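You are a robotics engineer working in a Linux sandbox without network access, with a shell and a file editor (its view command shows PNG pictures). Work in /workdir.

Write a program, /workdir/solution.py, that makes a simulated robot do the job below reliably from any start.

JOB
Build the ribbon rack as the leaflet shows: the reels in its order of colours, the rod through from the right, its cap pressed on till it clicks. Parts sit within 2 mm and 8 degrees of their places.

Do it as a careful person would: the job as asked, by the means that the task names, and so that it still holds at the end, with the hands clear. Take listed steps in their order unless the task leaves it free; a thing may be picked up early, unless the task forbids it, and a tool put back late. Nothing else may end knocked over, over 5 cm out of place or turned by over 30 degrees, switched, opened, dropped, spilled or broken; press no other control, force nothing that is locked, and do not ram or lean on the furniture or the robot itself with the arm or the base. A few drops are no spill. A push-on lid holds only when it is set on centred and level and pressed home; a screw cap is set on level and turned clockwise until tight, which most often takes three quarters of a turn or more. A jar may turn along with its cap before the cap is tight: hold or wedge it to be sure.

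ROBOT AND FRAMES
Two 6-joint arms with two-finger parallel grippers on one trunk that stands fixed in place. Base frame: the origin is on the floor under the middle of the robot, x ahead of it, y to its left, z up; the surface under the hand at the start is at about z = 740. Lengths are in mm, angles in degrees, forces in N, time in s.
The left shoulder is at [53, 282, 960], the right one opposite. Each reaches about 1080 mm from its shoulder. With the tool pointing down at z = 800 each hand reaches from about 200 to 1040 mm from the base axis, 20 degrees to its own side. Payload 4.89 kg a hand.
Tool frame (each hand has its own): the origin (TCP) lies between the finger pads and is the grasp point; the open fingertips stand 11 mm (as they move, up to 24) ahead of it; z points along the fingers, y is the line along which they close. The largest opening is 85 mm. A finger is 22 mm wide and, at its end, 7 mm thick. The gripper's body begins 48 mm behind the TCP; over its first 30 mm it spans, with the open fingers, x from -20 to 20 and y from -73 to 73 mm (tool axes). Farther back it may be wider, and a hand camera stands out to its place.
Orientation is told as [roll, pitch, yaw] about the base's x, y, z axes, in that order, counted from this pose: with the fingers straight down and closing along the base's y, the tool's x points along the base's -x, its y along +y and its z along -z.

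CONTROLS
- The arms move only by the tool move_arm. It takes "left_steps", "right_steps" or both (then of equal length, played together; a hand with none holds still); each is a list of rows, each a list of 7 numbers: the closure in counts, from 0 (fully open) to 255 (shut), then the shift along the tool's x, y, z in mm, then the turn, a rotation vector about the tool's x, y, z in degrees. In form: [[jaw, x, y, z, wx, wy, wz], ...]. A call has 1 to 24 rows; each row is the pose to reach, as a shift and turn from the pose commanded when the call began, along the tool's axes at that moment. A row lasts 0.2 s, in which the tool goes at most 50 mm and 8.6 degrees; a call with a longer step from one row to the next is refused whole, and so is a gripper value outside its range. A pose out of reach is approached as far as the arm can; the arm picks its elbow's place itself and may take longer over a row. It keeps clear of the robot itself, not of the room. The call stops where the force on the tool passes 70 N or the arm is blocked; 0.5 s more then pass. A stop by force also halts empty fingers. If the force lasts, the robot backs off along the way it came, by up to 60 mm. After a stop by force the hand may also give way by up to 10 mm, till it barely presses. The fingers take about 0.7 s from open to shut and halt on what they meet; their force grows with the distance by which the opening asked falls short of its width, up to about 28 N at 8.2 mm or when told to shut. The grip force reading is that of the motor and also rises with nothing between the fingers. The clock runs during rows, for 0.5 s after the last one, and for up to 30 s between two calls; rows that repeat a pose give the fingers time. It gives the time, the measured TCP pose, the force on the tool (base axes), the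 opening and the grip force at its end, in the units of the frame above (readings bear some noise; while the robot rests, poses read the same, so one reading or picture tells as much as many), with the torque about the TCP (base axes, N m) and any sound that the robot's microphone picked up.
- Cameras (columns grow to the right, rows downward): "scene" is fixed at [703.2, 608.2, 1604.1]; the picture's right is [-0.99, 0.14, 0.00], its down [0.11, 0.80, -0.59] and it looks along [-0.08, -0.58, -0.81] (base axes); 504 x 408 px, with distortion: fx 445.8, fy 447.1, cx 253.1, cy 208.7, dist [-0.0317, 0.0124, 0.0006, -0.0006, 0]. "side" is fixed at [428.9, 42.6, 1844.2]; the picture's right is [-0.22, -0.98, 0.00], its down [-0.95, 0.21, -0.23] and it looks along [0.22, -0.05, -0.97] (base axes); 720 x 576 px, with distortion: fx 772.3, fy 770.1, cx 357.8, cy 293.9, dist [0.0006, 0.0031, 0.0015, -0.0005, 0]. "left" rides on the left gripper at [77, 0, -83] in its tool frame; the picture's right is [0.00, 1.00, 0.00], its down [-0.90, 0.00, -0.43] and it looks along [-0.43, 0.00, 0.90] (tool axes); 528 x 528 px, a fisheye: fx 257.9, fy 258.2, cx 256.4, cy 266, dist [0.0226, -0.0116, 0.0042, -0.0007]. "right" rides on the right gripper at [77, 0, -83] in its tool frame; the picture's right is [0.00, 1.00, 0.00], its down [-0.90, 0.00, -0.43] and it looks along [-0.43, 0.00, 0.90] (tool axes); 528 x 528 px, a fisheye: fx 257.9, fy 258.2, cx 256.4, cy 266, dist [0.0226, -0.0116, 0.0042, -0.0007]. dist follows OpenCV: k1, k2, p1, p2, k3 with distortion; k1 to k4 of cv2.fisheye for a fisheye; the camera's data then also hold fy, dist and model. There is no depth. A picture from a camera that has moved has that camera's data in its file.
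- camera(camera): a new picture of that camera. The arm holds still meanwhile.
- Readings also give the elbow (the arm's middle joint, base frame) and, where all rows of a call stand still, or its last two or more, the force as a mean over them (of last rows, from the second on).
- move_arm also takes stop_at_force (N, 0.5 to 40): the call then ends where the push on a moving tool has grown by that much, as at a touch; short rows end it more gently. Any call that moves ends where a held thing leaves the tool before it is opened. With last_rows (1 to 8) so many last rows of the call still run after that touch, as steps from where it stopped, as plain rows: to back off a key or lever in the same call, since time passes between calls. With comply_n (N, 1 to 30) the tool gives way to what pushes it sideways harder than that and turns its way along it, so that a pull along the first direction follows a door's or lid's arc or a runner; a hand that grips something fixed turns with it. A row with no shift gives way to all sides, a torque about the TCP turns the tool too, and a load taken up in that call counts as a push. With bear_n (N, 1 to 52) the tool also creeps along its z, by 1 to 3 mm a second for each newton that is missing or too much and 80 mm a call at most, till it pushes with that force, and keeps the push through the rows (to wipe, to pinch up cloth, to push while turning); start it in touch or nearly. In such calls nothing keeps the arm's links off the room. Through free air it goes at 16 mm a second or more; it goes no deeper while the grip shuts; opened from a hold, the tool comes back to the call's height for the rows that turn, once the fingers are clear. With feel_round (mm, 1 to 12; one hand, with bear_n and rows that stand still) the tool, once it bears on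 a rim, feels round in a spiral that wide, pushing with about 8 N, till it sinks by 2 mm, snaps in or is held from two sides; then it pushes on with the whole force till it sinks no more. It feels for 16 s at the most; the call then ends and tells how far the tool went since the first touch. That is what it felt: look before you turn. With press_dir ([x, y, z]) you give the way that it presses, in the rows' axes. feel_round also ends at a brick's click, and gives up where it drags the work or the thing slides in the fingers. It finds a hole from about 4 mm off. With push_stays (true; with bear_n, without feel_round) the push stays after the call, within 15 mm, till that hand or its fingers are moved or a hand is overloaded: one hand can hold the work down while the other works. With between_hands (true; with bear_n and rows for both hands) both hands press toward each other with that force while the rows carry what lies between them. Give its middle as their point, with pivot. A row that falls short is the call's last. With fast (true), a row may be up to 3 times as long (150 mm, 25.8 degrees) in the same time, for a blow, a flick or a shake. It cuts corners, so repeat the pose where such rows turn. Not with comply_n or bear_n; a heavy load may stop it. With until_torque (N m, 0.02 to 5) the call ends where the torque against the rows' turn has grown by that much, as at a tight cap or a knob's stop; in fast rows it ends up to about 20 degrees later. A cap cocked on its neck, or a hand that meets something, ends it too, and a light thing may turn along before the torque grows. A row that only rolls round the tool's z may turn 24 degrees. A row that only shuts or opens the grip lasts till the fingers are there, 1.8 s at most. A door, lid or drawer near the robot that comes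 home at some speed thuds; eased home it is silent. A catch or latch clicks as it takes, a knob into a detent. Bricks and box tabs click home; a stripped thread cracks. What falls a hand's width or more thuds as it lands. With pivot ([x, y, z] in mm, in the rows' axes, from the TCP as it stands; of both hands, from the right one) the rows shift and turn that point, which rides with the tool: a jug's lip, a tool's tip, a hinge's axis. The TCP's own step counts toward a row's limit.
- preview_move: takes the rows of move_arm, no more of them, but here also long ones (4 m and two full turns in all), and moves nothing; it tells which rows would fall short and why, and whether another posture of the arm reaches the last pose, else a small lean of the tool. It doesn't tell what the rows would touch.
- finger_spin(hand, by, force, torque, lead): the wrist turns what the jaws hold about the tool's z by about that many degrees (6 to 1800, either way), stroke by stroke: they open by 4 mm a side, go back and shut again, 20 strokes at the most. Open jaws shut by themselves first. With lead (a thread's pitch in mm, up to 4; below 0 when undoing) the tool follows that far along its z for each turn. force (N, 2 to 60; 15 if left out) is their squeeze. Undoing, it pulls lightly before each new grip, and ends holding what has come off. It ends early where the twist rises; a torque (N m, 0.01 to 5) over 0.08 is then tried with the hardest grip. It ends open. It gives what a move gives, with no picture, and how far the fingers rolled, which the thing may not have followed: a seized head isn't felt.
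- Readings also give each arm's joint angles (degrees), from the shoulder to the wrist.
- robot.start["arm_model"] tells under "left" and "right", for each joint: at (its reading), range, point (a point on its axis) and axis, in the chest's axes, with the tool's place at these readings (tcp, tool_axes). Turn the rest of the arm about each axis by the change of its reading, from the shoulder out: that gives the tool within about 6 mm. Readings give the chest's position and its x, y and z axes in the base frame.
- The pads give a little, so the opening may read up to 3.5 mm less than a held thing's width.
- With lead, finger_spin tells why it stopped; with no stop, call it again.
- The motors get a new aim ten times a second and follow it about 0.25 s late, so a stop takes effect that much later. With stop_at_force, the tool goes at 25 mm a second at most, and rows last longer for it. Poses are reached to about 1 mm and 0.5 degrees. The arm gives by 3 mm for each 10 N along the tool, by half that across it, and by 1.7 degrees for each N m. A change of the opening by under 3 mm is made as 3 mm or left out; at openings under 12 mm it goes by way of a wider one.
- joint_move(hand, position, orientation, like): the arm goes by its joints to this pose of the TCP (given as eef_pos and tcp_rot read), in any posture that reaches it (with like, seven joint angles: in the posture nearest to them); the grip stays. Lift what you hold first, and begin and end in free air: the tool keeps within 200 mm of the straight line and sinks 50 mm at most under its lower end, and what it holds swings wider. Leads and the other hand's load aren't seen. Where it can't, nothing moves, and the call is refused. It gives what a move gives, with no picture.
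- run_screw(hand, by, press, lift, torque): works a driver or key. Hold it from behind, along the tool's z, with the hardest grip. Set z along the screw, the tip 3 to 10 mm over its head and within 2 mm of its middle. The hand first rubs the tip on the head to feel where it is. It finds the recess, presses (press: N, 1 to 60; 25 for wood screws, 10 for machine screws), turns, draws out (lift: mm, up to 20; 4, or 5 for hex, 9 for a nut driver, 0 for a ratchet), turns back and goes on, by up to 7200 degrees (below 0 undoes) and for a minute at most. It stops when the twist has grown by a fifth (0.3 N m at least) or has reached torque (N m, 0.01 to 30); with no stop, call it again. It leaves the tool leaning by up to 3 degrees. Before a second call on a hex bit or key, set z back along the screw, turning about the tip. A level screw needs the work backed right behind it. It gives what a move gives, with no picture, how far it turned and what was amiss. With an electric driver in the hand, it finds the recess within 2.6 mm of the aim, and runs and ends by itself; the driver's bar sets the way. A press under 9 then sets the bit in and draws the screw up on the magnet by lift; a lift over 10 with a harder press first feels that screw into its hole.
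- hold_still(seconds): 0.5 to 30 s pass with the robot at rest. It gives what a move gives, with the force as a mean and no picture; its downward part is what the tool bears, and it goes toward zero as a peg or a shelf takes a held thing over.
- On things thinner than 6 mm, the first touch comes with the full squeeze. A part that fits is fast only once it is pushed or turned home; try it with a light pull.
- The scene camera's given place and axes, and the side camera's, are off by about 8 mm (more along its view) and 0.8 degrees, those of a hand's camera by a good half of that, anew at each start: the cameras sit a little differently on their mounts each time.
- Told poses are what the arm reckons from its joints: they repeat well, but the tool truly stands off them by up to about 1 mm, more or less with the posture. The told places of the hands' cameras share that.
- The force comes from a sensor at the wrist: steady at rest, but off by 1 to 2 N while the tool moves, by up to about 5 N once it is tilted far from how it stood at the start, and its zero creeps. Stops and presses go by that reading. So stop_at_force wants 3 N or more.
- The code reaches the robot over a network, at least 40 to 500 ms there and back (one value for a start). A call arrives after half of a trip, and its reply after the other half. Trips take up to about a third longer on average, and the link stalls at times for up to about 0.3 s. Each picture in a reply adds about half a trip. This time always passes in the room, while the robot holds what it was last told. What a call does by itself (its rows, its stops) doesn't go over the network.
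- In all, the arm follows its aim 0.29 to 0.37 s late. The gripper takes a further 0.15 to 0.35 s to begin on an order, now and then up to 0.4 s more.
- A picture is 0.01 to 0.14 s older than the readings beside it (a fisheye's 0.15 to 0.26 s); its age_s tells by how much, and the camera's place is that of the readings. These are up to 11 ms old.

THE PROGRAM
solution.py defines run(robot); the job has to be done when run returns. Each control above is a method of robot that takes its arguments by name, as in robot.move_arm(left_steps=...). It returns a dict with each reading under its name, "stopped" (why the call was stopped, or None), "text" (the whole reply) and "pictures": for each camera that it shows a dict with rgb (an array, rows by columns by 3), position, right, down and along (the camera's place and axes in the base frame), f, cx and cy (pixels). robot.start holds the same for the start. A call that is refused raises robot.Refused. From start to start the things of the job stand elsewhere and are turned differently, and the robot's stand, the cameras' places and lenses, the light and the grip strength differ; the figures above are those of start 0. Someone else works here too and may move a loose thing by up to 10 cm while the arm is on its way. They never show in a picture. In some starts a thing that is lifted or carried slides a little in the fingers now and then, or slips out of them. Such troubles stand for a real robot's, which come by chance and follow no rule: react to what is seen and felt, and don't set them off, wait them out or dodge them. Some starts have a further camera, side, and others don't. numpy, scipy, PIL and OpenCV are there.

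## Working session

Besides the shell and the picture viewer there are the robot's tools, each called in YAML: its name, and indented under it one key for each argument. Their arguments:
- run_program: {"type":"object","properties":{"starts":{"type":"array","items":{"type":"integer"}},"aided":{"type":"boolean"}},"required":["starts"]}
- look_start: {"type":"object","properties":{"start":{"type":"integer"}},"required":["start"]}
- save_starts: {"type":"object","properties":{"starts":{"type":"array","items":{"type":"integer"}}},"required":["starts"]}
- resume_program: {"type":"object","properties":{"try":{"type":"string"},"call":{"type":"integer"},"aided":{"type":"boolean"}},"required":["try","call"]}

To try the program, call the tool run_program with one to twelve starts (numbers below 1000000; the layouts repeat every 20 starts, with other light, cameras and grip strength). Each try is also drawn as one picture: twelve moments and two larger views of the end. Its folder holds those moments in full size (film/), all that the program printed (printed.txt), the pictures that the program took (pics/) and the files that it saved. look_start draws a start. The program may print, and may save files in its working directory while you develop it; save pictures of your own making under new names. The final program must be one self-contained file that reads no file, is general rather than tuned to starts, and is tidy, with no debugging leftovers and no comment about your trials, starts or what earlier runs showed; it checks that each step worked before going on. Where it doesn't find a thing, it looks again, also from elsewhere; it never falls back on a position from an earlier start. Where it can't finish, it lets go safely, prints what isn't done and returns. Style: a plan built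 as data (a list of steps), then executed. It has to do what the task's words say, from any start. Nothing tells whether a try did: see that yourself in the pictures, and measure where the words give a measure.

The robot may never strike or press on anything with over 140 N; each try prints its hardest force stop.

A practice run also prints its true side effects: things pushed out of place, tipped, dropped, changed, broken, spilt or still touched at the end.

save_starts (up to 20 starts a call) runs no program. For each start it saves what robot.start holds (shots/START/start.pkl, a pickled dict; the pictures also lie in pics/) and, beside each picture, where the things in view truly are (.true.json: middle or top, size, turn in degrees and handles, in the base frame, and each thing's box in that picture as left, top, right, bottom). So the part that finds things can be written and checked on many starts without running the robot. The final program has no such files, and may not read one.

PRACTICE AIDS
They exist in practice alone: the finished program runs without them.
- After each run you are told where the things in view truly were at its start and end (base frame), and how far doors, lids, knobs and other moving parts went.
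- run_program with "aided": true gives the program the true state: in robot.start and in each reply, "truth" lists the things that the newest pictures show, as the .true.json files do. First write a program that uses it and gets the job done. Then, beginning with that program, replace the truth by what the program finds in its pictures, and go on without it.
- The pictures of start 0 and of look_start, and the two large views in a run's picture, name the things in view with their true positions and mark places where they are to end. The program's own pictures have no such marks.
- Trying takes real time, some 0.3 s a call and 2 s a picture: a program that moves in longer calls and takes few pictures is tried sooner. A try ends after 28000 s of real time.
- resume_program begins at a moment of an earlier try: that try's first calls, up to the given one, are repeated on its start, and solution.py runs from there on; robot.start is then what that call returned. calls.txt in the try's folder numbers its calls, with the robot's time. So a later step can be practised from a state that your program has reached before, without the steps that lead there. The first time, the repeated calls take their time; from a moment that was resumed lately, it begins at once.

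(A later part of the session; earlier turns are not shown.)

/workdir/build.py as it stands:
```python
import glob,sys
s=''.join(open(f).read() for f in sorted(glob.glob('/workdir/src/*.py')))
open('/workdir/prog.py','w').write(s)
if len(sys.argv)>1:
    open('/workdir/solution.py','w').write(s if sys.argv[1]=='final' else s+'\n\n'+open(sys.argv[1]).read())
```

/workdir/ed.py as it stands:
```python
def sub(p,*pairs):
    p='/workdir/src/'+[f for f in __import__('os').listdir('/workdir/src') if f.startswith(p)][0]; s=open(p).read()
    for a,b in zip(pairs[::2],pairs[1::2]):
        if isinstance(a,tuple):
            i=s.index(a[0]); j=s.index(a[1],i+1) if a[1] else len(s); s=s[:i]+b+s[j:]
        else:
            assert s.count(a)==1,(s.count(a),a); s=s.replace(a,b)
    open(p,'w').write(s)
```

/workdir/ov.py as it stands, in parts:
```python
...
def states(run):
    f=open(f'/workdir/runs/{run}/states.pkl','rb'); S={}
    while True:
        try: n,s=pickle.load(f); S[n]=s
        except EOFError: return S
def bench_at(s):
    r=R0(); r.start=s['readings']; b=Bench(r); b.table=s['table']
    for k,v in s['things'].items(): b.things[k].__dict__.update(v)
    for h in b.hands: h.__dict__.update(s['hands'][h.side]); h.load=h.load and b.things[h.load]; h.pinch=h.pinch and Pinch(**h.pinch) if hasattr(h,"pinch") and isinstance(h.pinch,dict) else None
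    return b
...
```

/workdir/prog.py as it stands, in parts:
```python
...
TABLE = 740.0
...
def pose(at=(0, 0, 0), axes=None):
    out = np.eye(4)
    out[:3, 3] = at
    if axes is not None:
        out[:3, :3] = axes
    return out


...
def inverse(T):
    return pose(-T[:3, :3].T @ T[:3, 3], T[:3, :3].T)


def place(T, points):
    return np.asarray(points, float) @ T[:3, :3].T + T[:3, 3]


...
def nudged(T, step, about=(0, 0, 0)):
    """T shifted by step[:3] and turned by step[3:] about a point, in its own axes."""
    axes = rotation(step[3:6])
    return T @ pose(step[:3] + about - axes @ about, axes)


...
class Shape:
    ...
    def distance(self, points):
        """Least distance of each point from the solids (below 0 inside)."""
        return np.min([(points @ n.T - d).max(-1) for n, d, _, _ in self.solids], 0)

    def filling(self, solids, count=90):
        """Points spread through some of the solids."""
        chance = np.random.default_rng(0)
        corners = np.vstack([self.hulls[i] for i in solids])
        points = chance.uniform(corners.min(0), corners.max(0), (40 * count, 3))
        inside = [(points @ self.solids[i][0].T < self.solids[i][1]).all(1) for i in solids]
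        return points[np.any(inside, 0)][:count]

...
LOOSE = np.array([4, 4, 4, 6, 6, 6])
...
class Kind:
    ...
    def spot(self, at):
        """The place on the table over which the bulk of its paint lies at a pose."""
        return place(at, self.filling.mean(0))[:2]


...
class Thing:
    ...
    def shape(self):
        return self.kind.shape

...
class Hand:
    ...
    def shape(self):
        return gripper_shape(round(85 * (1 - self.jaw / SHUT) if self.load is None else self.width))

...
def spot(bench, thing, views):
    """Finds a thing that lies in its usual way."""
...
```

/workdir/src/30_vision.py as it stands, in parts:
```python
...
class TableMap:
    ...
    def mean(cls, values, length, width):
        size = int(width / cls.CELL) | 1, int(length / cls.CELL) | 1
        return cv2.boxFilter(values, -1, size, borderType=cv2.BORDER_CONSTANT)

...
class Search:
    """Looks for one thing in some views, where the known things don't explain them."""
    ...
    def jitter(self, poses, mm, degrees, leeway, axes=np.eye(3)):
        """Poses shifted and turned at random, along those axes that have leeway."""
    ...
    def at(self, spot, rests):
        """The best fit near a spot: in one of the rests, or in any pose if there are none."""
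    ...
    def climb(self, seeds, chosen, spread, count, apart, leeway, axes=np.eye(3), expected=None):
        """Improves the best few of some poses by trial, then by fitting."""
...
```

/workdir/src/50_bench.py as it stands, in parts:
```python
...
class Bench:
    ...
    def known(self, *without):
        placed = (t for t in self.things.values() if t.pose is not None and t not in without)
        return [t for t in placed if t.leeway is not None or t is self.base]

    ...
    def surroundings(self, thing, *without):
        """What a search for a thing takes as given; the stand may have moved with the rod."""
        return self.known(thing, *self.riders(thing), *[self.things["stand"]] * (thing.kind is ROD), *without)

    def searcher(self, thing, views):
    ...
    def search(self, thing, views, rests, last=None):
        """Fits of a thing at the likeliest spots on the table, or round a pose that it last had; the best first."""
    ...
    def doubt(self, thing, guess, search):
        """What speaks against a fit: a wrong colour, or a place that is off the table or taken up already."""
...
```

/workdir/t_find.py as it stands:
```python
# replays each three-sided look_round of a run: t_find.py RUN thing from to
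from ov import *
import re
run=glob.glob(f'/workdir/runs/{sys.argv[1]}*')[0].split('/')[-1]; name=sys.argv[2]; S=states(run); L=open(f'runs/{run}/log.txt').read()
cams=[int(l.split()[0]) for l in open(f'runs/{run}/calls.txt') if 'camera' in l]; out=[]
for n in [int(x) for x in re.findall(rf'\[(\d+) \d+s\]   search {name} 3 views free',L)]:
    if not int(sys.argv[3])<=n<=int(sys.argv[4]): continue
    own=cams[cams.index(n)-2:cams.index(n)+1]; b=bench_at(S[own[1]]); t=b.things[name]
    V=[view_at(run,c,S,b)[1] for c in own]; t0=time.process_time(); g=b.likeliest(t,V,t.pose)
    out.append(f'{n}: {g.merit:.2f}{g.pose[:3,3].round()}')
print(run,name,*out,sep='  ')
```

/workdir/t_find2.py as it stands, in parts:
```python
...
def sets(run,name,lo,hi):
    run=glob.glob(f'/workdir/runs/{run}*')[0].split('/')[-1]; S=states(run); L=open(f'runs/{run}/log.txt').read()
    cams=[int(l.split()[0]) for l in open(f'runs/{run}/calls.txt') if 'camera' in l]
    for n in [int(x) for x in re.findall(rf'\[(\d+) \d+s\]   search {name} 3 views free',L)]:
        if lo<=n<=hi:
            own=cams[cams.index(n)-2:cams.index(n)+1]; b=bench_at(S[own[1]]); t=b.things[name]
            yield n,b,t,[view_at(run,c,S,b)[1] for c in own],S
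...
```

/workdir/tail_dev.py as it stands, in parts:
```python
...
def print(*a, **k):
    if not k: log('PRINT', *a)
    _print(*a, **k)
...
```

```bash
cd /workdir && export OMP_NUM_THREADS=1 OPENBLAS_NUM_THREADS=1 && python3 - <<'E'
from ed import sub
sub('30','''        return self.climb(self.jitter(seeds, np.array([spread, spread, 22]), 300, LOOSE), chosen, spread, 20, 20, LOOSE)
''','''        seeds = self.jitter(seeds, np.array([spread, spread, 22]), 300, LOOSE)
        guesses = [self.climb(seeds, chosen, spread, 20, 20, LOOSE)]
        if guesses[0].merit > 0.6 and not self.kind.round:
            spun = [nudged(guesses[0].pose, np.array([0, 0, 0, roll, 0, 0]), centre) for roll in range(0, 360, 10)]
            guesses.append(self.climb(self.jitter(np.array(spun * 40), 4, 5, LOOSE), chosen, 4, 10, 10, LOOSE))
        return max(guesses, key=lambda guess: guess.merit)
''')
sub('90','ATTEMPTS = 12','ATTEMPTS = 15')
E
python3 build.py; (python3 t_find.py 038_start140 "divider 6" 170 190;python3 t_find.py 038_start140 "divider 5" 220 500) & python3 t_find.py 038_start142 "right cheek" 60 170; wait
```

```text
038_start140  divider 6  182: 0.55[ 722. -108.  748.]
038_start142  right cheek  69: 1.29[729. 210. 755.]  96: 1.24[708. 177. 807.]  107: 0.78[726. 219. 751.]  135: 0.88[754. 120. 777.]  146: 1.37[729. 210. 755.]
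038_start140  divider 5  229: 1.54[705.  19. 782.]  254: 1.06[702. -21. 828.]  264: 1.53[705.  19. 783.]  289: 0.53[722. -75. 750.]  298: 0.73[724. -76. 748.]  323: 0.75[724. -77. 748.]  332: 1.01[724. -77. 748.]  357: 1.12[686. -20. 764.]  367: 0.66[ 692. -117.  754.]  392: 0.46[723. -75. 748.]  402: 0.78[724. -77. 748.]  427: 0.70[724. -75. 748.]  436: 1.51[705.  18. 785.]  461: 0.64[724. -77. 748.]  471: 0.58[724. -38. 749.]  496: 0.91[686. -12. 747.]
```

```bash
cd /workdir && export OMP_NUM_THREADS=1 OPENBLAS_NUM_THREADS=1 && cat > t_find3.py <<'E'
from t_find2 import *
for n,b,t,V,S in sets('038_start140','divider 5',280,330):
    true=bench_at(S[496]).things[t.name].pose; s=b.searcher(t,V); ts=t.kind.spot(true)
    for k in range(3):
        h=s.at(ts+np.array([5,-5]),None); rel=inverse(true)@h.pose
        print(n,f'{h.merit:.2f} q{h.quality:.2f} doubt {b.doubt(t,h,s):.2f}',place(rel,t.shape.middle)-t.shape.middle,'normal off',np.degrees(np.arccos(abs(rel[0,0]))).round(),'up',rel[:3,2].round(1))
E
python3 t_find3.py
```

```text
289 1.15 q0.56 doubt 1.74 [1.99 3.29 5.04] normal off 8.0 up [-0.1  1.  -0. ]
289 1.28 q0.72 doubt 12.20 [-3.81 47.8  -0.61] normal off 9.0 up [ 0.1 -0.8  0.6]
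289 1.12 q0.56 doubt 10.98 [-3.34 42.79 -1.08] normal off 10.0 up [ 0.1 -0.8  0.5]
298 1.00 q0.50 doubt 7.90 [-0.79 29.58 -0.79] normal off 9.0 up [ 0.1 -0.7  0.7]
298 1.53 q0.93 doubt 0.00 [ 0.21 -0.3   0.2 ] normal off 0.0 up [-0.  0.  1.]
298 1.52 q0.93 doubt 0.00 [ 0.18 -0.11  0.21] normal off 0.0 up [-0.  0.  1.]
323 1.50 q0.90 doubt 0.00 [-0.08  0.42  0.08] normal off 0.0 up [-0.  0.  1.]
323 1.50 q0.91 doubt 0.00 [-0.11  0.57  0.05] normal off 0.0 up [-0.  0.  1.]
323 1.50 q0.91 doubt 0.00 [-0.1   0.52  0.05] normal off 0.0 up [-0.  0.  1.]
```

```bash
cd /workdir && export OMP_NUM_THREADS=1 OPENBLAS_NUM_THREADS=1 && python3 - <<'E'
from ed import sub
sub('30','''    def colour_errors(self, at):''','''    def buried(self, poses, count=None):
        """For each of some poses, the share of the thing that would lie inside the table or other things."""
        points = self.kind.filling[:count] @ poses[:, :3, :3].transpose(0, 2, 1) + poses[:, None, :3, 3]
        inside = points[..., 2] < TABLE - 3
        for shape, at in self.others:
            local = place(inverse(at), points)
            near = ((local > shape.low - 1) & (local < shape.high + 1)).all(2)
            inside[near] |= shape.distance(local[near]) < 0.5
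        return inside.mean(1)

    def colour_errors(self, at):''',
('''        seeds = np.tile(pose(np.r_[spot, TABLE + 40] - centre), (5000, 1, 1))''','''        if guesses[0].merit > 0.6'''),
'''        seeds = np.tile(pose(np.r_[spot, TABLE + 40] - centre), (20000, 1, 1))
        seeds = self.jitter(seeds, np.array([spread, spread, 25]), 300, LOOSE)
        seeds = seeds[np.argsort(np.maximum(self.buried(seeds, 24), 0.1), kind="stable")[:5000]]
        guesses = [self.climb(seeds, chosen, spread, 20, 20, LOOSE)]
''','''        return max(guesses, key=lambda guess: guess.merit)
''','''        return max(guesses, key=lambda guess: guess.merit - self.buried(guess.pose[None])[0])
''')
sub('50',('''        inside = place(guess.pose, thing.kind.filling)''','''        errors = search.colour_errors(guess.pose) if'''),'''        buried = search.buried(guess.pose[None])[0]
''','4 * max(0, shared - 0.25)','4 * max(0, buried - 0.33)')
E
python3 build.py; (python3 t_find.py 038_start140 "divider 6" 170 190;python3 t_find.py 038_start140 "divider 5" 220 500) & python3 t_find.py 038_start142 "right cheek" 60 170; wait; python3 - <<'E'
from ov import *
# buried share of parts in their legitimate places
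S=states('038_start145'); ns=sorted(S); out={}
for n in ns[45::40]+ns[-1:]:
    b=bench_at(S[n])
    for t in b.known(b.room,b.things['stand'],b.things['holder']):
        s=Search(t,[],b.surroundings(t)); k=t.name.split()[-1] if not t.name.startswith('div') else 'divider'; out[k]=max(out.get(k,0),round(float(s.buried(t.pose[None])[0]),2))
print(out)
E
```

```text
038_start140  divider 6  182: 1.45[705.  19. 783.]
038_start142  right cheek  69: 1.30[730. 210. 757.]  96: 1.26[707. 173. 810.]  107: 0.78[729. 211. 753.]  135: 0.98[754. 119. 778.]  146: 1.40[729. 210. 755.]
038_start140  divider 5  229: 1.15[687. -16. 773.]  254: 1.18[692. -19. 768.]  264: 1.52[705.  19. 784.]  289: 0.90[692. -13. 775.]  298: 1.53[705.  19. 784.]  323: 0.97[685. -43. 782.]  332: 1.14[691. -15. 760.]  357: 1.15[691. -15. 760.]  367: 1.49[705.  19. 783.]  392: 1.52[705.  19. 783.]  402: 1.51[705.  19. 784.]  427: 0.87[765.  37. 780.]  436: 0.94[686. -25. 777.]  461: 1.51[705.  19. 782.]  471: 1.54[705.  19. 783.]  496: 1.62[705.  19. 783.]
{'base': 0, 'rod': 0, 'cap': 0.09, 'ruler': 0.11, 'cheek': 0.27, 'divider': 0.36, 'reel': 0.02}
```

```bash
cd /workdir && export OMP_NUM_THREADS=1 OPENBLAS_NUM_THREADS=1 && python3 - <<'E'
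from ed import sub
sub('50','buried - 0.33','buried - 0.42')
E
echo '{"drops":{"cheek":[1,18],"divider":[1,18],"reel":[1,26],"rod":[1,22],"cap":[1,45],"ruler":[1,18]}}' > cfg.json && python3 build.py tail_dev.py && awk 'length>120{print FILENAME": "FNR}' prog.py; python3 -m pyflakes prog.py 2>&1 | head; cp -r src src_041
```

```text
python3.13: No module named pyflakes
```

run_program:
  starts: [149,150,151,152,153,154,155,156,157]

```text
start 149: the program ran to its end; ended at 1531 s after 588 calls; force stops 0; side effects: none; picture: runs/041_start149/film.png
truly, at the start (base frame, mm): rack base middle [777.0, -82.0, 758.0], turned -91.0 degrees; end cheek middle [750.0, 263.0, 784.0], turned -90.0 degrees; divider middle [660.0, 310.0, 778.0], turned -90.0 degrees; divider middle [660.0, 264.0, 778.0], turned -90.0 degrees; divider middle [660.0, 172.0, 778.0], turned -90.0 degrees; divider middle [750.0, 309.0, 778.0], turned -90.0 degrees; divider middle [750.0, 217.0, 778.0], turned -90.0 degrees; divider middle [750.0, 171.0, 778.0], turned -90.0 degrees; end cheek middle [660.0, 218.0, 784.0], turned -90.0 degrees; ribbon reel middle [734.0, -491.0, 751.0], turned -62.0 degrees; ribbon reel middle [886.0, -227.0, 751.0], turned 90.0 degrees; ribbon reel middle [634.0, -522.0, 751.0], turned 180.0 degrees; ribbon reel middle [782.0, -319.0, 751.0], turned 80.0 degrees; ribbon reel middle [933.0, -507.0, 751.0], turned 111.0 degrees; ribbon reel middle [991.0, -330.0, 751.0], turned -121.0 degrees; ribbon reel middle [608.0, -367.0, 751.0], turned -158.0 degrees
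truly, at the end (base frame, mm): rack base middle [777.0, -82.0, 758.0], turned -91.0 degrees; end cheek middle [789.0, -195.0, 787.0], turned -91.0 degrees; divider middle [789.0, -161.0, 781.0], turned -91.0 degrees; divider middle [790.0, -98.0, 781.0], turned -91.0 degrees; divider middle [790.0, -34.0, 781.0], turned -91.0 degrees; divider middle [790.0, -129.0, 781.0], turned -91.0 degrees; divider middle [791.0, -66.0, 781.0], turned -91.0 degrees; divider middle [791.0, -3.0, 781.0], turned 89.0 degrees; end cheek middle [791.0, 31.0, 787.0], turned -91.0 degrees; ribbon reel middle [791.0, 13.0, 789.0], turned -1.0 degrees; ribbon reel middle [791.0, -18.0, 790.0], turned -1.0 degrees; ribbon reel middle [791.0, -50.0, 790.0], turned 179.0 degrees; ribbon reel middle [790.0, -82.0, 789.0], turned 179.0 degrees; ribbon reel middle [790.0, -114.0, 790.0], turned -1.0 degrees; ribbon reel middle [789.0, -145.0, 789.0], turned -1.0 degrees; ribbon reel middle [789.0, -176.0, 790.0], turned 179.0 degrees
left cheek: the left cheek has left the left hand
divider 1: the divider 1 has left the left hand
green reel: the green reel has left the right hand
rod: the rod has left the right hand
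cap: the cap has left the left hand
the rack is built

start 150: the program ran to its end; ended at 1219 s after 500 calls; force stops 0; side effects: none; picture: runs/041_start150/film.png
truly, at the start (base frame, mm): rack base middle [713.0, 1.0, 758.0], turned -97.0 degrees; end cheek middle [789.0, 335.0, 784.0], turned -79.0 degrees; divider middle [692.0, 363.0, 778.0], turned -79.0 degrees; divider middle [701.0, 318.0, 778.0], turned -79.0 degrees; divider middle [718.0, 228.0, 778.0], turned -79.0 degrees; divider middle [780.0, 380.0, 778.0], turned -79.0 degrees; divider middle [798.0, 290.0, 778.0], turned -79.0 degrees; divider middle [806.0, 245.0, 778.0], turned -79.0 degrees; end cheek middle [709.0, 273.0, 784.0], turned -79.0 degrees; ribbon reel middle [711.0, -308.0, 751.0], turned 92.0 degrees; ribbon reel middle [881.0, -320.0, 751.0], turned 151.0 degrees; ribbon reel middle [552.0, -424.0, 751.0], turned -176.0 degrees; ribbon reel middle [791.0, -229.0, 751.0], turned -165.0 degrees; ribbon reel middle [661.0, -388.0, 751.0], turned 161.0 degrees; ribbon reel middle [772.0, -386.0, 751.0], turned -94.0 degrees; ribbon reel middle [699.0, -218.0, 751.0], turned 82.0 degrees
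truly, at the end (base frame, mm): rack base middle [712.0, 0.0, 758.0], turned -97.0 degrees; end cheek middle [711.0, -113.0, 787.0], turned -97.0 degrees; divider middle [719.0, -48.0, 781.0], turned -97.0 degrees; divider middle [723.0, -17.0, 781.0], turned -97.0 degrees; divider middle [735.0, 77.0, 781.0], turned -97.0 degrees; divider middle [715.0, -80.0, 781.0], turned -97.0 degrees; divider middle [727.0, 14.0, 781.0], turned -97.0 degrees; divider middle [731.0, 46.0, 781.0], turned -97.0 degrees; end cheek middle [739.0, 111.0, 787.0], turned -97.0 degrees; ribbon reel middle [737.0, 93.0, 790.0], turned 173.0 degrees; ribbon reel middle [733.0, 62.0, 789.0], turned -7.0 degrees; ribbon reel middle [729.0, 31.0, 789.0], turned 173.0 degrees; ribbon reel middle [725.0, -2.0, 790.0], turned -8.0 degrees; ribbon reel middle [721.0, -32.0, 789.0], turned 173.0 degrees; ribbon reel middle [717.0, -65.0, 790.0], turned -7.0 degrees; ribbon reel middle [714.0, -94.0, 789.0], turned -7.0 degrees
divider 4: the divider 4 has left the left hand
pink reel: the pink reel has left the right hand
rod: the rod has left the right hand
cap: the cap has left the left hand
the rack is built

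start 151: the program ran to its end; ended at 1379 s after 550 calls; force stops 0; side effects: none; picture: runs/041_start151/film.png
truly, at the start (base frame, mm): rack base middle [458.0, -51.0, 758.0], turned -18.0 degrees; end cheek middle [632.0, 296.0, 784.0], turned -88.0 degrees; divider middle [540.0, 338.0, 778.0], turned -88.0 degrees; divider middle [542.0, 292.0, 778.0], turned -88.0 degrees; divider middle [546.0, 200.0, 778.0], turned -88.0 degrees; divider middle [630.0, 342.0, 778.0], turned -88.0 degrees; divider middle [634.0, 250.0, 778.0], turned -88.0 degrees; divider middle [636.0, 204.0, 778.0], turned -88.0 degrees; end cheek middle [544.0, 246.0, 784.0], turned -88.0 degrees; ribbon reel middle [542.0, -246.0, 751.0], turned 111.0 degrees; ribbon reel middle [751.0, -304.0, 751.0], turned -21.0 degrees; ribbon reel middle [416.0, -355.0, 751.0], turned 78.0 degrees; ribbon reel middle [646.0, -293.0, 751.0], turned 163.0 degrees; ribbon reel middle [574.0, -536.0, 751.0], turned 46.0 degrees; ribbon reel middle [842.0, -362.0, 751.0], turned 125.0 degrees; ribbon reel middle [530.0, -404.0, 751.0], turned 74.0 degrees
truly, at the end (base frame, mm): rack base middle [640.0, -60.0, 758.0], turned -78.0 degrees; end cheek middle [675.0, -168.0, 787.0], turned 102.0 degrees; divider middle [662.0, -104.0, 781.0], turned -78.0 degrees; divider middle [655.0, -73.0, 781.0], turned -78.0 degrees; divider middle [637.0, 20.0, 781.0], turned -78.0 degrees; divider middle [668.0, -135.0, 781.0], turned -78.0 degrees; divider middle [649.0, -42.0, 781.0], turned -78.0 degrees; divider middle [643.0, -10.0, 781.0], turned -78.0 degrees; end cheek middle [630.0, 53.0, 787.0], turned -78.0 degrees; ribbon reel middle [633.0, 36.0, 790.0],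 turned -168.0 degrees; ribbon reel middle [640.0, 5.0, 789.0], turned 12.0 degrees; ribbon reel middle [646.0, -27.0, 789.0], turned -168.0 degrees; ribbon reel middle [653.0, -58.0, 789.0], turned -168.0 degrees; ribbon reel middle [659.0, -89.0, 789.0], turned 12.0 degrees; ribbon reel middle [665.0, -119.0, 789.0], turned -168.0 degrees; ribbon reel middle [672.0, -150.0, 789.0], turned -168.0 degrees
right cheek: the right cheek has left the left hand
divider 2: the divider 2 has left the left hand
blue reel: the blue reel has left the right hand
rod: the rod has left the right hand
ruler: the ruler has left the left hand
the rack is built

start 152: the program ran to its end; ended at 1327 s after 523 calls; force stops 0; side effects: none; picture: runs/041_start152/film.png
truly, at the start (base frame, mm): rack base middle [769.0, -13.0, 758.0], turned 79.0 degrees; end cheek middle [836.0, 351.0, 784.0], turned -71.0 degrees; divider middle [736.0, 365.0, 778.0], turned -71.0 degrees; divider middle [751.0, 321.0, 778.0], turned -71.0 degrees; divider middle [781.0, 234.0, 778.0], turned -71.0 degrees; divider middle [821.0, 394.0, 778.0], turned -71.0 degrees; divider middle [851.0, 307.0, 778.0], turned -71.0 degrees; divider middle [867.0, 264.0, 778.0], turned -71.0 degrees; end cheek middle [766.0, 278.0, 784.0], turned -71.0 degrees; ribbon reel middle [716.0, -308.0, 751.0], turned -105.0 degrees; ribbon reel middle [893.0, -175.0, 751.0], turned 177.0 degrees; ribbon reel middle [675.0, -429.0, 751.0], turned 26.0 degrees; ribbon reel middle [806.0, -201.0, 751.0], turned 71.0 degrees; ribbon reel middle [767.0, -389.0, 751.0], turned -174.0 degrees; ribbon reel middle [911.0, -315.0, 751.0], turned 75.0 degrees; ribbon reel middle [535.0, -220.0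, 751.0], turned 139.0 degrees
truly, at the end (base frame, mm): rack base middle [745.0, -1.0, 758.0], turned -102.0 degrees; end cheek middle [735.0, -114.0, 787.0], turned -102.0 degrees; divider middle [748.0, -50.0, 781.0], turned -102.0 degrees; divider middle [754.0, -19.0, 781.0], turned -102.0 degrees; divider middle [774.0, 74.0, 781.0], turned -102.0 degrees; divider middle [742.0, -81.0, 781.0], turned -102.0 degrees; divider middle [761.0, 12.0, 781.0], turned -102.0 degrees; divider middle [767.0, 43.0, 781.0], turned -102.0 degrees; end cheek middle [780.0, 108.0, 787.0], turned -102.0 degrees; ribbon reel middle [776.0, 90.0, 789.0], turned 168.0 degrees; ribbon reel middle [770.0, 59.0, 790.0], turned -12.0 degrees; ribbon reel middle [764.0, 28.0, 789.0], turned -12.0 degrees; ribbon reel middle [757.0, -3.0, 790.0], turned -12.0 degrees; ribbon reel middle [751.0, -35.0, 789.0], turned 168.0 degrees; ribbon reel middle [745.0, -65.0, 790.0], turned 168.0 degrees; ribbon reel middle [738.0, -97.0, 789.0], turned 168.0 degrees
right cheek: the right cheek has left the left hand
divider 5: the divider 5 has left the left hand
pink reel: the pink reel has left the right hand
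rod: the rod has left the right hand
rod: the rod does not show in the fingers
cap: the cap has left the left hand
cap: the cap is not where it was
ruler: the ruler has left the left hand
the rack is built

start 153: the program ran to its end; ended at 2049 s after 832 calls; force stops 0; side effects: none; picture: runs/041_start153/film.png
truly, at the start (base frame, mm): rack base middle [597.0, 65.0, 758.0], turned -33.0 degrees; end cheek middle [744.0, 334.0, 784.0], turned -113.0 degrees; divider middle [679.0, 412.0, 778.0], turned -113.0 degrees; divider middle [661.0, 369.0, 778.0], turned -113.0 degrees; divider middle [625.0, 285.0, 778.0], turned -113.0 degrees; divider middle [762.0, 377.0, 778.0], turned -113.0 degrees; divider middle [726.0, 292.0, 778.0], turned -113.0 degrees; divider middle [708.0, 250.0, 778.0], turned -113.0 degrees; end cheek middle [643.0, 327.0, 784.0], turned -113.0 degrees; ribbon reel middle [672.0, -304.0, 751.0], turned 104.0 degrees; ribbon reel middle [760.0, -179.0, 751.0], turned 101.0 degrees; ribbon reel middle [551.0, -473.0, 751.0], turned 68.0 degrees; ribbon reel middle [588.0, -104.0, 751.0], turned 62.0 degrees; ribbon reel middle [646.0, -416.0, 751.0], turned 130.0 degrees; ribbon reel middle [683.0, -195.0, 751.0], turned 90.0 degrees; ribbon reel middle [577.0, -297.0, 751.0], turned -100.0 degrees
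truly, at the end (base frame, mm): rack base middle [674.0, 53.0, 758.0], turned -77.0 degrees; end cheek middle [420.0, 68.0, 779.0], turned -88.0 degrees; divider middle [704.0, -19.0, 781.0], turned -77.0 degrees; divider middle [690.0, 41.0, 781.0], turned -77.0 degrees; divider middle [676.0, 102.0, 781.0], turned -77.0 degrees; divider middle [697.0, 10.0, 781.0], turned -77.0 degrees; divider middle [683.0, 72.0, 781.0], turned -77.0 degrees; divider middle [669.0, 133.0, 781.0], turned -77.0 degrees; end cheek middle [662.0, 166.0, 787.0], turned -77.0 degrees; ribbon reel middle [666.0, 149.0, 790.0], turned 13.0 degrees; ribbon reel middle [673.0, 119.0, 789.0], turned 13.0 degrees; ribbon reel middle [680.0, 86.0, 789.0], turned -168.0 degrees; ribbon reel middle [686.0, 56.0, 789.0], turned 13.0 degrees; ribbon reel middle [693.0, 25.0, 790.0], turned -169.0 degrees; ribbon reel middle [700.0, -4.0, 789.0], turned -167.0 degrees; ribbon reel middle [706.0, -36.0, 791.0], turned 3.0 degrees
left cheek: the left cheek has left the left hand
divider 4: the divider 4 has left the left hand
red reel: the red reel has left the right hand
purple reel: the purple reel has left the right hand
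rod: the rod has left the right hand
rod: the rod does not show in the fingers
rod: the rod does not show in the fingers
rod: the rod does not show in the fingers
rod: the rod does not pass the holes
rod: the rod does not show in the fingers
rod: the rod does not show in the fingers
rod: the rod does not show in the fingers
rod: the rod does not show in the fingers
rod: the rod does not show in the fingers
rod: the rod does not show in the fingers
rod: the rod does not show in the fingers
rod: the rod does not show in the fingers
rod: the rod does not show in the fingers
rod: the rod does not show in the fingers
not done: rod, cap, ruler, centring rod and reels

start 154: the program ran to its end; ended at 1876 s after 785 calls; force stops 0; side effects: none; picture: runs/041_start154/film.png
truly, at the start (base frame, mm): rack base middle [614.0, -79.0, 758.0], turned 179.0 degrees; end cheek middle [662.0, 245.0, 784.0], turned -63.0 degrees; divider middle [561.0, 245.0, 778.0], turned -63.0 degrees; divider middle [581.0, 204.0, 778.0], turned -63.0 degrees; divider middle [622.0, 122.0, 778.0], turned -63.0 degrees; divider middle [641.0, 286.0, 778.0], turned -63.0 degrees; divider middle [682.0, 204.0, 778.0], turned -63.0 degrees; divider middle [703.0, 162.0, 778.0], turned -63.0 degrees; end cheek middle [602.0, 163.0, 784.0], turned -63.0 degrees; ribbon reel middle [712.0, -441.0, 751.0], turned 158.0 degrees; ribbon reel middle [818.0, -279.0, 751.0], turned -157.0 degrees; ribbon reel middle [593.0, -592.0, 751.0], turned 78.0 degrees; ribbon reel middle [650.0, -216.0, 751.0], turned 145.0 degrees; ribbon reel middle [824.0, -580.0, 751.0], turned 143.0 degrees; ribbon reel middle [852.0, -370.0, 751.0], turned -63.0 degrees; ribbon reel middle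 [476.0, -316.0, 751.0], turned -9.0 degrees
truly, at the end (base frame, mm): rack base middle [685.0, -45.0, 758.0], turned -89.0 degrees; end cheek middle [439.0, 147.0, 744.0], turned -53.0 degrees; divider middle [699.0, -93.0, 781.0], turned -89.0 degrees; divider middle [699.0, -61.0, 781.0], turned -89.0 degrees; divider middle [698.0, 34.0, 781.0], turned -90.0 degrees; divider middle [699.0, -124.0, 781.0], turned -90.0 degrees; divider middle [698.0, -29.0, 781.0], turned -89.0 degrees; divider middle [698.0, 3.0, 781.0], turned -89.0 degrees; end cheek middle [697.0, 68.0, 787.0], turned -90.0 degrees; ribbon reel middle [697.0, 50.0, 790.0], turned -179.0 degrees; ribbon reel middle [698.0, 18.0, 789.0], turned -179.0 degrees; ribbon reel middle [698.0, -13.0, 789.0], turned 1.0 degrees; ribbon reel middle [698.0, -45.0, 790.0], turned 1.0 degrees; ribbon reel middle [699.0, -77.0, 789.0], turned 1.0 degrees; ribbon reel middle [699.0, -109.0, 790.0], turned 1.0 degrees; ribbon reel middle [699.0, -140.0, 789.0], turned 1.0 degrees
left cheek: the left cheek has left the left hand
divider 5: the divider 5 has left the left hand
blue reel: the blue reel has left the right hand
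rod: the rod has left the right hand
rod: the rod does not show in the fingers
rod: the rod does not show in the fingers
rod: the rod does not show in the fingers
rod: the rod does not show in the fingers
rod: the rod does not show in the fingers
rod: the rod does not show in the fingers
rod: the rod does not show in the fingers
rod: the rod does not show in the fingers
rod: the rod does not show in the fingers
rod: the rod does not show in the fingers
rod: the rod does not show in the fingers
cap: the cap has left the left hand
cap: the cap does not show in the fingers
ruler: the ruler has left the right hand
the rack is built

start 155: the program ran to its end; ended at 1354 s after 546 calls; force stops 0; side effects: none; picture: runs/041_start155/film.png
truly, at the start (base frame, mm): rack base middle [619.0, -107.0, 758.0], turned -107.0 degrees; end cheek middle [795.0, 245.0, 784.0], turned -91.0 degrees; divider middle [706.0, 293.0, 778.0], turned -91.0 degrees; divider middle [705.0, 247.0, 778.0], turned -91.0 degrees; divider middle [704.0, 155.0, 778.0], turned -91.0 degrees; divider middle [796.0, 291.0, 778.0], turned -91.0 degrees; divider middle [795.0, 199.0, 778.0], turned -91.0 degrees; divider middle [794.0, 153.0, 778.0], turned -91.0 degrees; end cheek middle [705.0, 201.0, 784.0], turned -91.0 degrees; ribbon reel middle [662.0, -402.0, 751.0], turned 4.0 degrees; ribbon reel middle [818.0, -305.0, 751.0], turned 89.0 degrees; ribbon reel middle [564.0, -536.0, 751.0], turned 36.0 degrees; ribbon reel middle [833.0, -211.0, 751.0], turned -158.0 degrees; ribbon reel middle [830.0, -554.0, 751.0], turned 173.0 degrees; ribbon reel middle [781.0, -433.0, 751.0], turned -124.0 degrees; ribbon reel middle [529.0, -385.0, 751.0], turned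 -52.0 degrees
truly, at the end (base frame, mm): rack base middle [619.0, -105.0, 758.0], turned -107.0 degrees; end cheek middle [599.0, -217.0, 787.0], turned -107.0 degrees; divider middle [608.0, -185.0, 781.0], turned -107.0 degrees; divider middle [627.0, -124.0, 781.0], turned -107.0 degrees; divider middle [645.0, -63.0, 781.0], turned -107.0 degrees; divider middle [618.0, -154.0, 781.0], turned -107.0 degrees; divider middle [636.0, -93.0, 781.0], turned -107.0 degrees; divider middle [654.0, -33.0, 781.0], turned -107.0 degrees; end cheek middle [664.0, -1.0, 787.0], turned -107.0 degrees; ribbon reel middle [659.0, -17.0, 789.0], turned -17.0 degrees; ribbon reel middle [650.0, -48.0, 790.0], turned -17.0 degrees; ribbon reel middle [641.0, -78.0, 789.0], turned -17.0 degrees; ribbon reel middle [631.0, -110.0, 790.0], turned -17.0 degrees; ribbon reel middle [622.0, -140.0, 789.0], turned 163.0 degrees; ribbon reel middle [613.0, -169.0, 790.0], turned -17.0 degrees; ribbon reel middle [604.0, -199.0, 790.0], turned -17.0 degrees
right cheek: the right cheek has left the left hand
right cheek: the right cheek could not be gripped
divider 1: the divider 1 has left the left hand
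red reel: the red reel has left the right hand
rod: the rod has left the right hand
cap: the cap has left the left hand
ruler: the ruler has left the left hand
ruler: the ruler is not where it was
the rack is built

start 156: the program ran to its end; ended at 1414 s after 543 calls; force stops 0; side effects: none; picture: runs/041_start156/film.png
truly, at the start (base frame, mm): rack base middle [716.0, 22.0, 758.0], turned -91.0 degrees; end cheek middle [628.0, 320.0, 784.0], turned -65.0 degrees; divider middle [527.0, 324.0, 778.0], turned -65.0 degrees; divider middle [546.0, 282.0, 778.0], turned -65.0 degrees; divider middle [585.0, 199.0, 778.0], turned -65.0 degrees; divider middle [609.0, 362.0, 778.0], turned -65.0 degrees; divider middle [647.0, 278.0, 778.0], turned -65.0 degrees; divider middle [667.0, 237.0, 778.0], turned -65.0 degrees; end cheek middle [566.0, 240.0, 784.0], turned -65.0 degrees; ribbon reel middle [800.0, -356.0, 751.0], turned 28.0 degrees; ribbon reel middle [792.0, -205.0, 751.0], turned -11.0 degrees; ribbon reel middle [563.0, -418.0, 751.0], turned -164.0 degrees; ribbon reel middle [678.0, -254.0, 751.0], turned 82.0 degrees; ribbon reel middle [758.0, -468.0, 751.0], turned 107.0 degrees; ribbon reel middle [961.0, -281.0, 751.0], turned -89.0 degrees; ribbon reel middle [551.0, -160.0, 751.0], turned -174.0 degrees
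truly, at the end (base frame, mm): rack base middle [716.0, 22.0, 758.0], turned -91.0 degrees; end cheek middle [727.0, -91.0, 787.0], turned -91.0 degrees; divider middle [728.0, -25.0, 781.0], turned -91.0 degrees; divider middle [729.0, 6.0, 781.0], turned -91.0 degrees; divider middle [730.0, 101.0, 781.0], turned -91.0 degrees; divider middle [727.0, -57.0, 781.0], turned -91.0 degrees; divider middle [729.0, 38.0, 781.0], turned -91.0 degrees; divider middle [729.0, 70.0, 781.0], turned -91.0 degrees; end cheek middle [730.0, 135.0, 787.0], turned -91.0 degrees; ribbon reel middle [730.0, 117.0, 789.0], turned -1.0 degrees; ribbon reel middle [729.0, 86.0, 790.0], turned 179.0 degrees; ribbon reel middle [729.0, 55.0, 790.0], turned 179.0 degrees; ribbon reel middle [729.0, 23.0, 789.0], turned -1.0 degrees; ribbon reel middle [728.0, -9.0, 790.0], turned -1.0 degrees; ribbon reel middle [728.0, -41.0, 790.0], turned -1.0 degrees; ribbon reel middle [727.0, -73.0, 789.0], turned 179.0 degrees
right cheek: the right cheek has left the left hand
right cheek: the right cheek has left the left hand
divider 5: the divider 5 has left the left hand
purple reel: the purple reel has left the right hand
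rod: the rod has left the right hand
rod: the rod does not show in the fingers
cap: the cap has left the left hand
ruler: the ruler has left the left hand
the rack is built

start 157: the program ran to its end; ended at 1176 s after 474 calls; force stops 0; side effects: none; picture: runs/041_start157/film.png
truly, at the start (base frame, mm): rack base middle [690.0, -139.0, 758.0], turned -89.0 degrees; end cheek middle [816.0, 130.0, 784.0], turned -91.0 degrees; divider middle [727.0, 177.0, 778.0], turned -91.0 degrees; divider middle [726.0, 131.0, 778.0], turned -91.0 degrees; divider middle [725.0, 39.0, 778.0], turned -91.0 degrees; divider middle [817.0, 176.0, 778.0], turned -91.0 degrees; divider middle [816.0, 84.0, 778.0], turned -91.0 degrees; divider middle [815.0, 38.0, 778.0], turned -91.0 degrees; end cheek middle [726.0, 85.0, 784.0], turned -91.0 degrees; ribbon reel middle [708.0, -456.0, 751.0], turned 110.0 degrees; ribbon reel middle [795.0, -317.0, 751.0], turned 98.0 degrees; ribbon reel middle [620.0, -576.0, 751.0], turned 107.0 degrees; ribbon reel middle [635.0, -346.0, 751.0], turned -1.0 degrees; ribbon reel middle [725.0, -569.0, 751.0], turned 58.0 degrees; ribbon reel middle [832.0, -460.0, 751.0], turned 51.0 degrees; ribbon reel middle [592.0, -456.0, 751.0], turned -3.0 degrees
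truly, at the end (base frame, mm): rack base middle [690.0, -139.0, 758.0], turned -89.0 degrees; end cheek middle [705.0, -252.0, 787.0], turned -89.0 degrees; divider middle [705.0, -218.0, 781.0], turned -89.0 degrees; divider middle [704.0, -155.0, 781.0], turned 91.0 degrees; divider middle [703.0, -91.0, 781.0], turned -89.0 degrees; divider middle [705.0, -187.0, 781.0], turned -89.0 degrees; divider middle [703.0, -123.0, 781.0], turned -89.0 degrees; divider middle [702.0, -60.0, 781.0], turned -89.0 degrees; end cheek middle [701.0, -26.0, 787.0], turned -89.0 degrees; ribbon reel middle [702.0, -44.0, 790.0], turned 1.0 degrees; ribbon reel middle [702.0, -76.0, 790.0], turned 1.0 degrees; ribbon reel middle [703.0, -107.0, 789.0], turned -179.0 degrees; ribbon reel middle [703.0, -139.0, 790.0], turned 1.0 degrees; ribbon reel middle [704.0, -171.0, 789.0], turned 1.0 degrees; ribbon reel middle [705.0, -202.0, 790.0], turned -179.0 degrees; ribbon reel middle [705.0, -234.0, 790.0], turned 1.0 degrees
divider 4: the divider 4 has left the right hand
blue reel: the blue reel has left the right hand
rod: the rod has left the right hand
ruler: the ruler is not where it was
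ruler: the ruler has left the right hand
the rack is built
```

```bash
cd /workdir && ls && cat cfg.json && wc -l src/*.py
```

```text
__pycache__
build.py
cfg.json
cr.py
dev.py
e1.py
ed.py
ends.py
fit2.py
fit3.py
fit_base.py
geo.py
lib0.py
mont.py
mx.py
o1
o2
off.py
ov.py
pics
prog.py
pv.py
rp.py
runs
shots
sm.py
solution.py
solution_029.py
sq.py
src
src_018
src_019
src_025
src_032
src_035
src_041
start0
t1.py
t2.py
t3.py
t_all.py
t_arms.py
t_base.py
t_bias.py
t_cap.py
t_cap2.py
t_case.py
t_col.py
t_doubt.py
t_doubt2.py
t_doubt3.py
t_drag.py
t_feed.py
t_find.py
t_find2.py
t_find3.py
t_grip.py
t_hue0.py
t_hue1.py
t_hue2.py
t_hue3.py
t_hue4.py
t_hue5.py
t_hue6.py
t_hue7.py
t_hue8.py
t_hue9.py
t_ik.py
t_land.py
t_land1.py
t_mem.py
t_neg.py
t_plan.py
t_rival.py
t_rod.py
t_scan.py
t_shows.py
t_view.py
t_way.py
t_z.py
tail_dev.py
tail_probe.py
tail_survey.py
tr.py
v
xb.npy
xb2.npy
{"drops":{"cheek":[1,18],"divider":[1,18],"reel":[1,26],"rod":[1,22],"cap":[1,45],"ruler":[1,18]}}
    29 src/00_head.py
   214 src/10_geometry.py
   299 src/20_parts.py
   474 src/30_vision.py
   161 src/40_arm.py
   304 src/50_bench.py
   128 src/60_grips.py
   263 src/70_handling.py
   359 src/80_steps.py
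    78 src/90_plan.py
  2309 total
```

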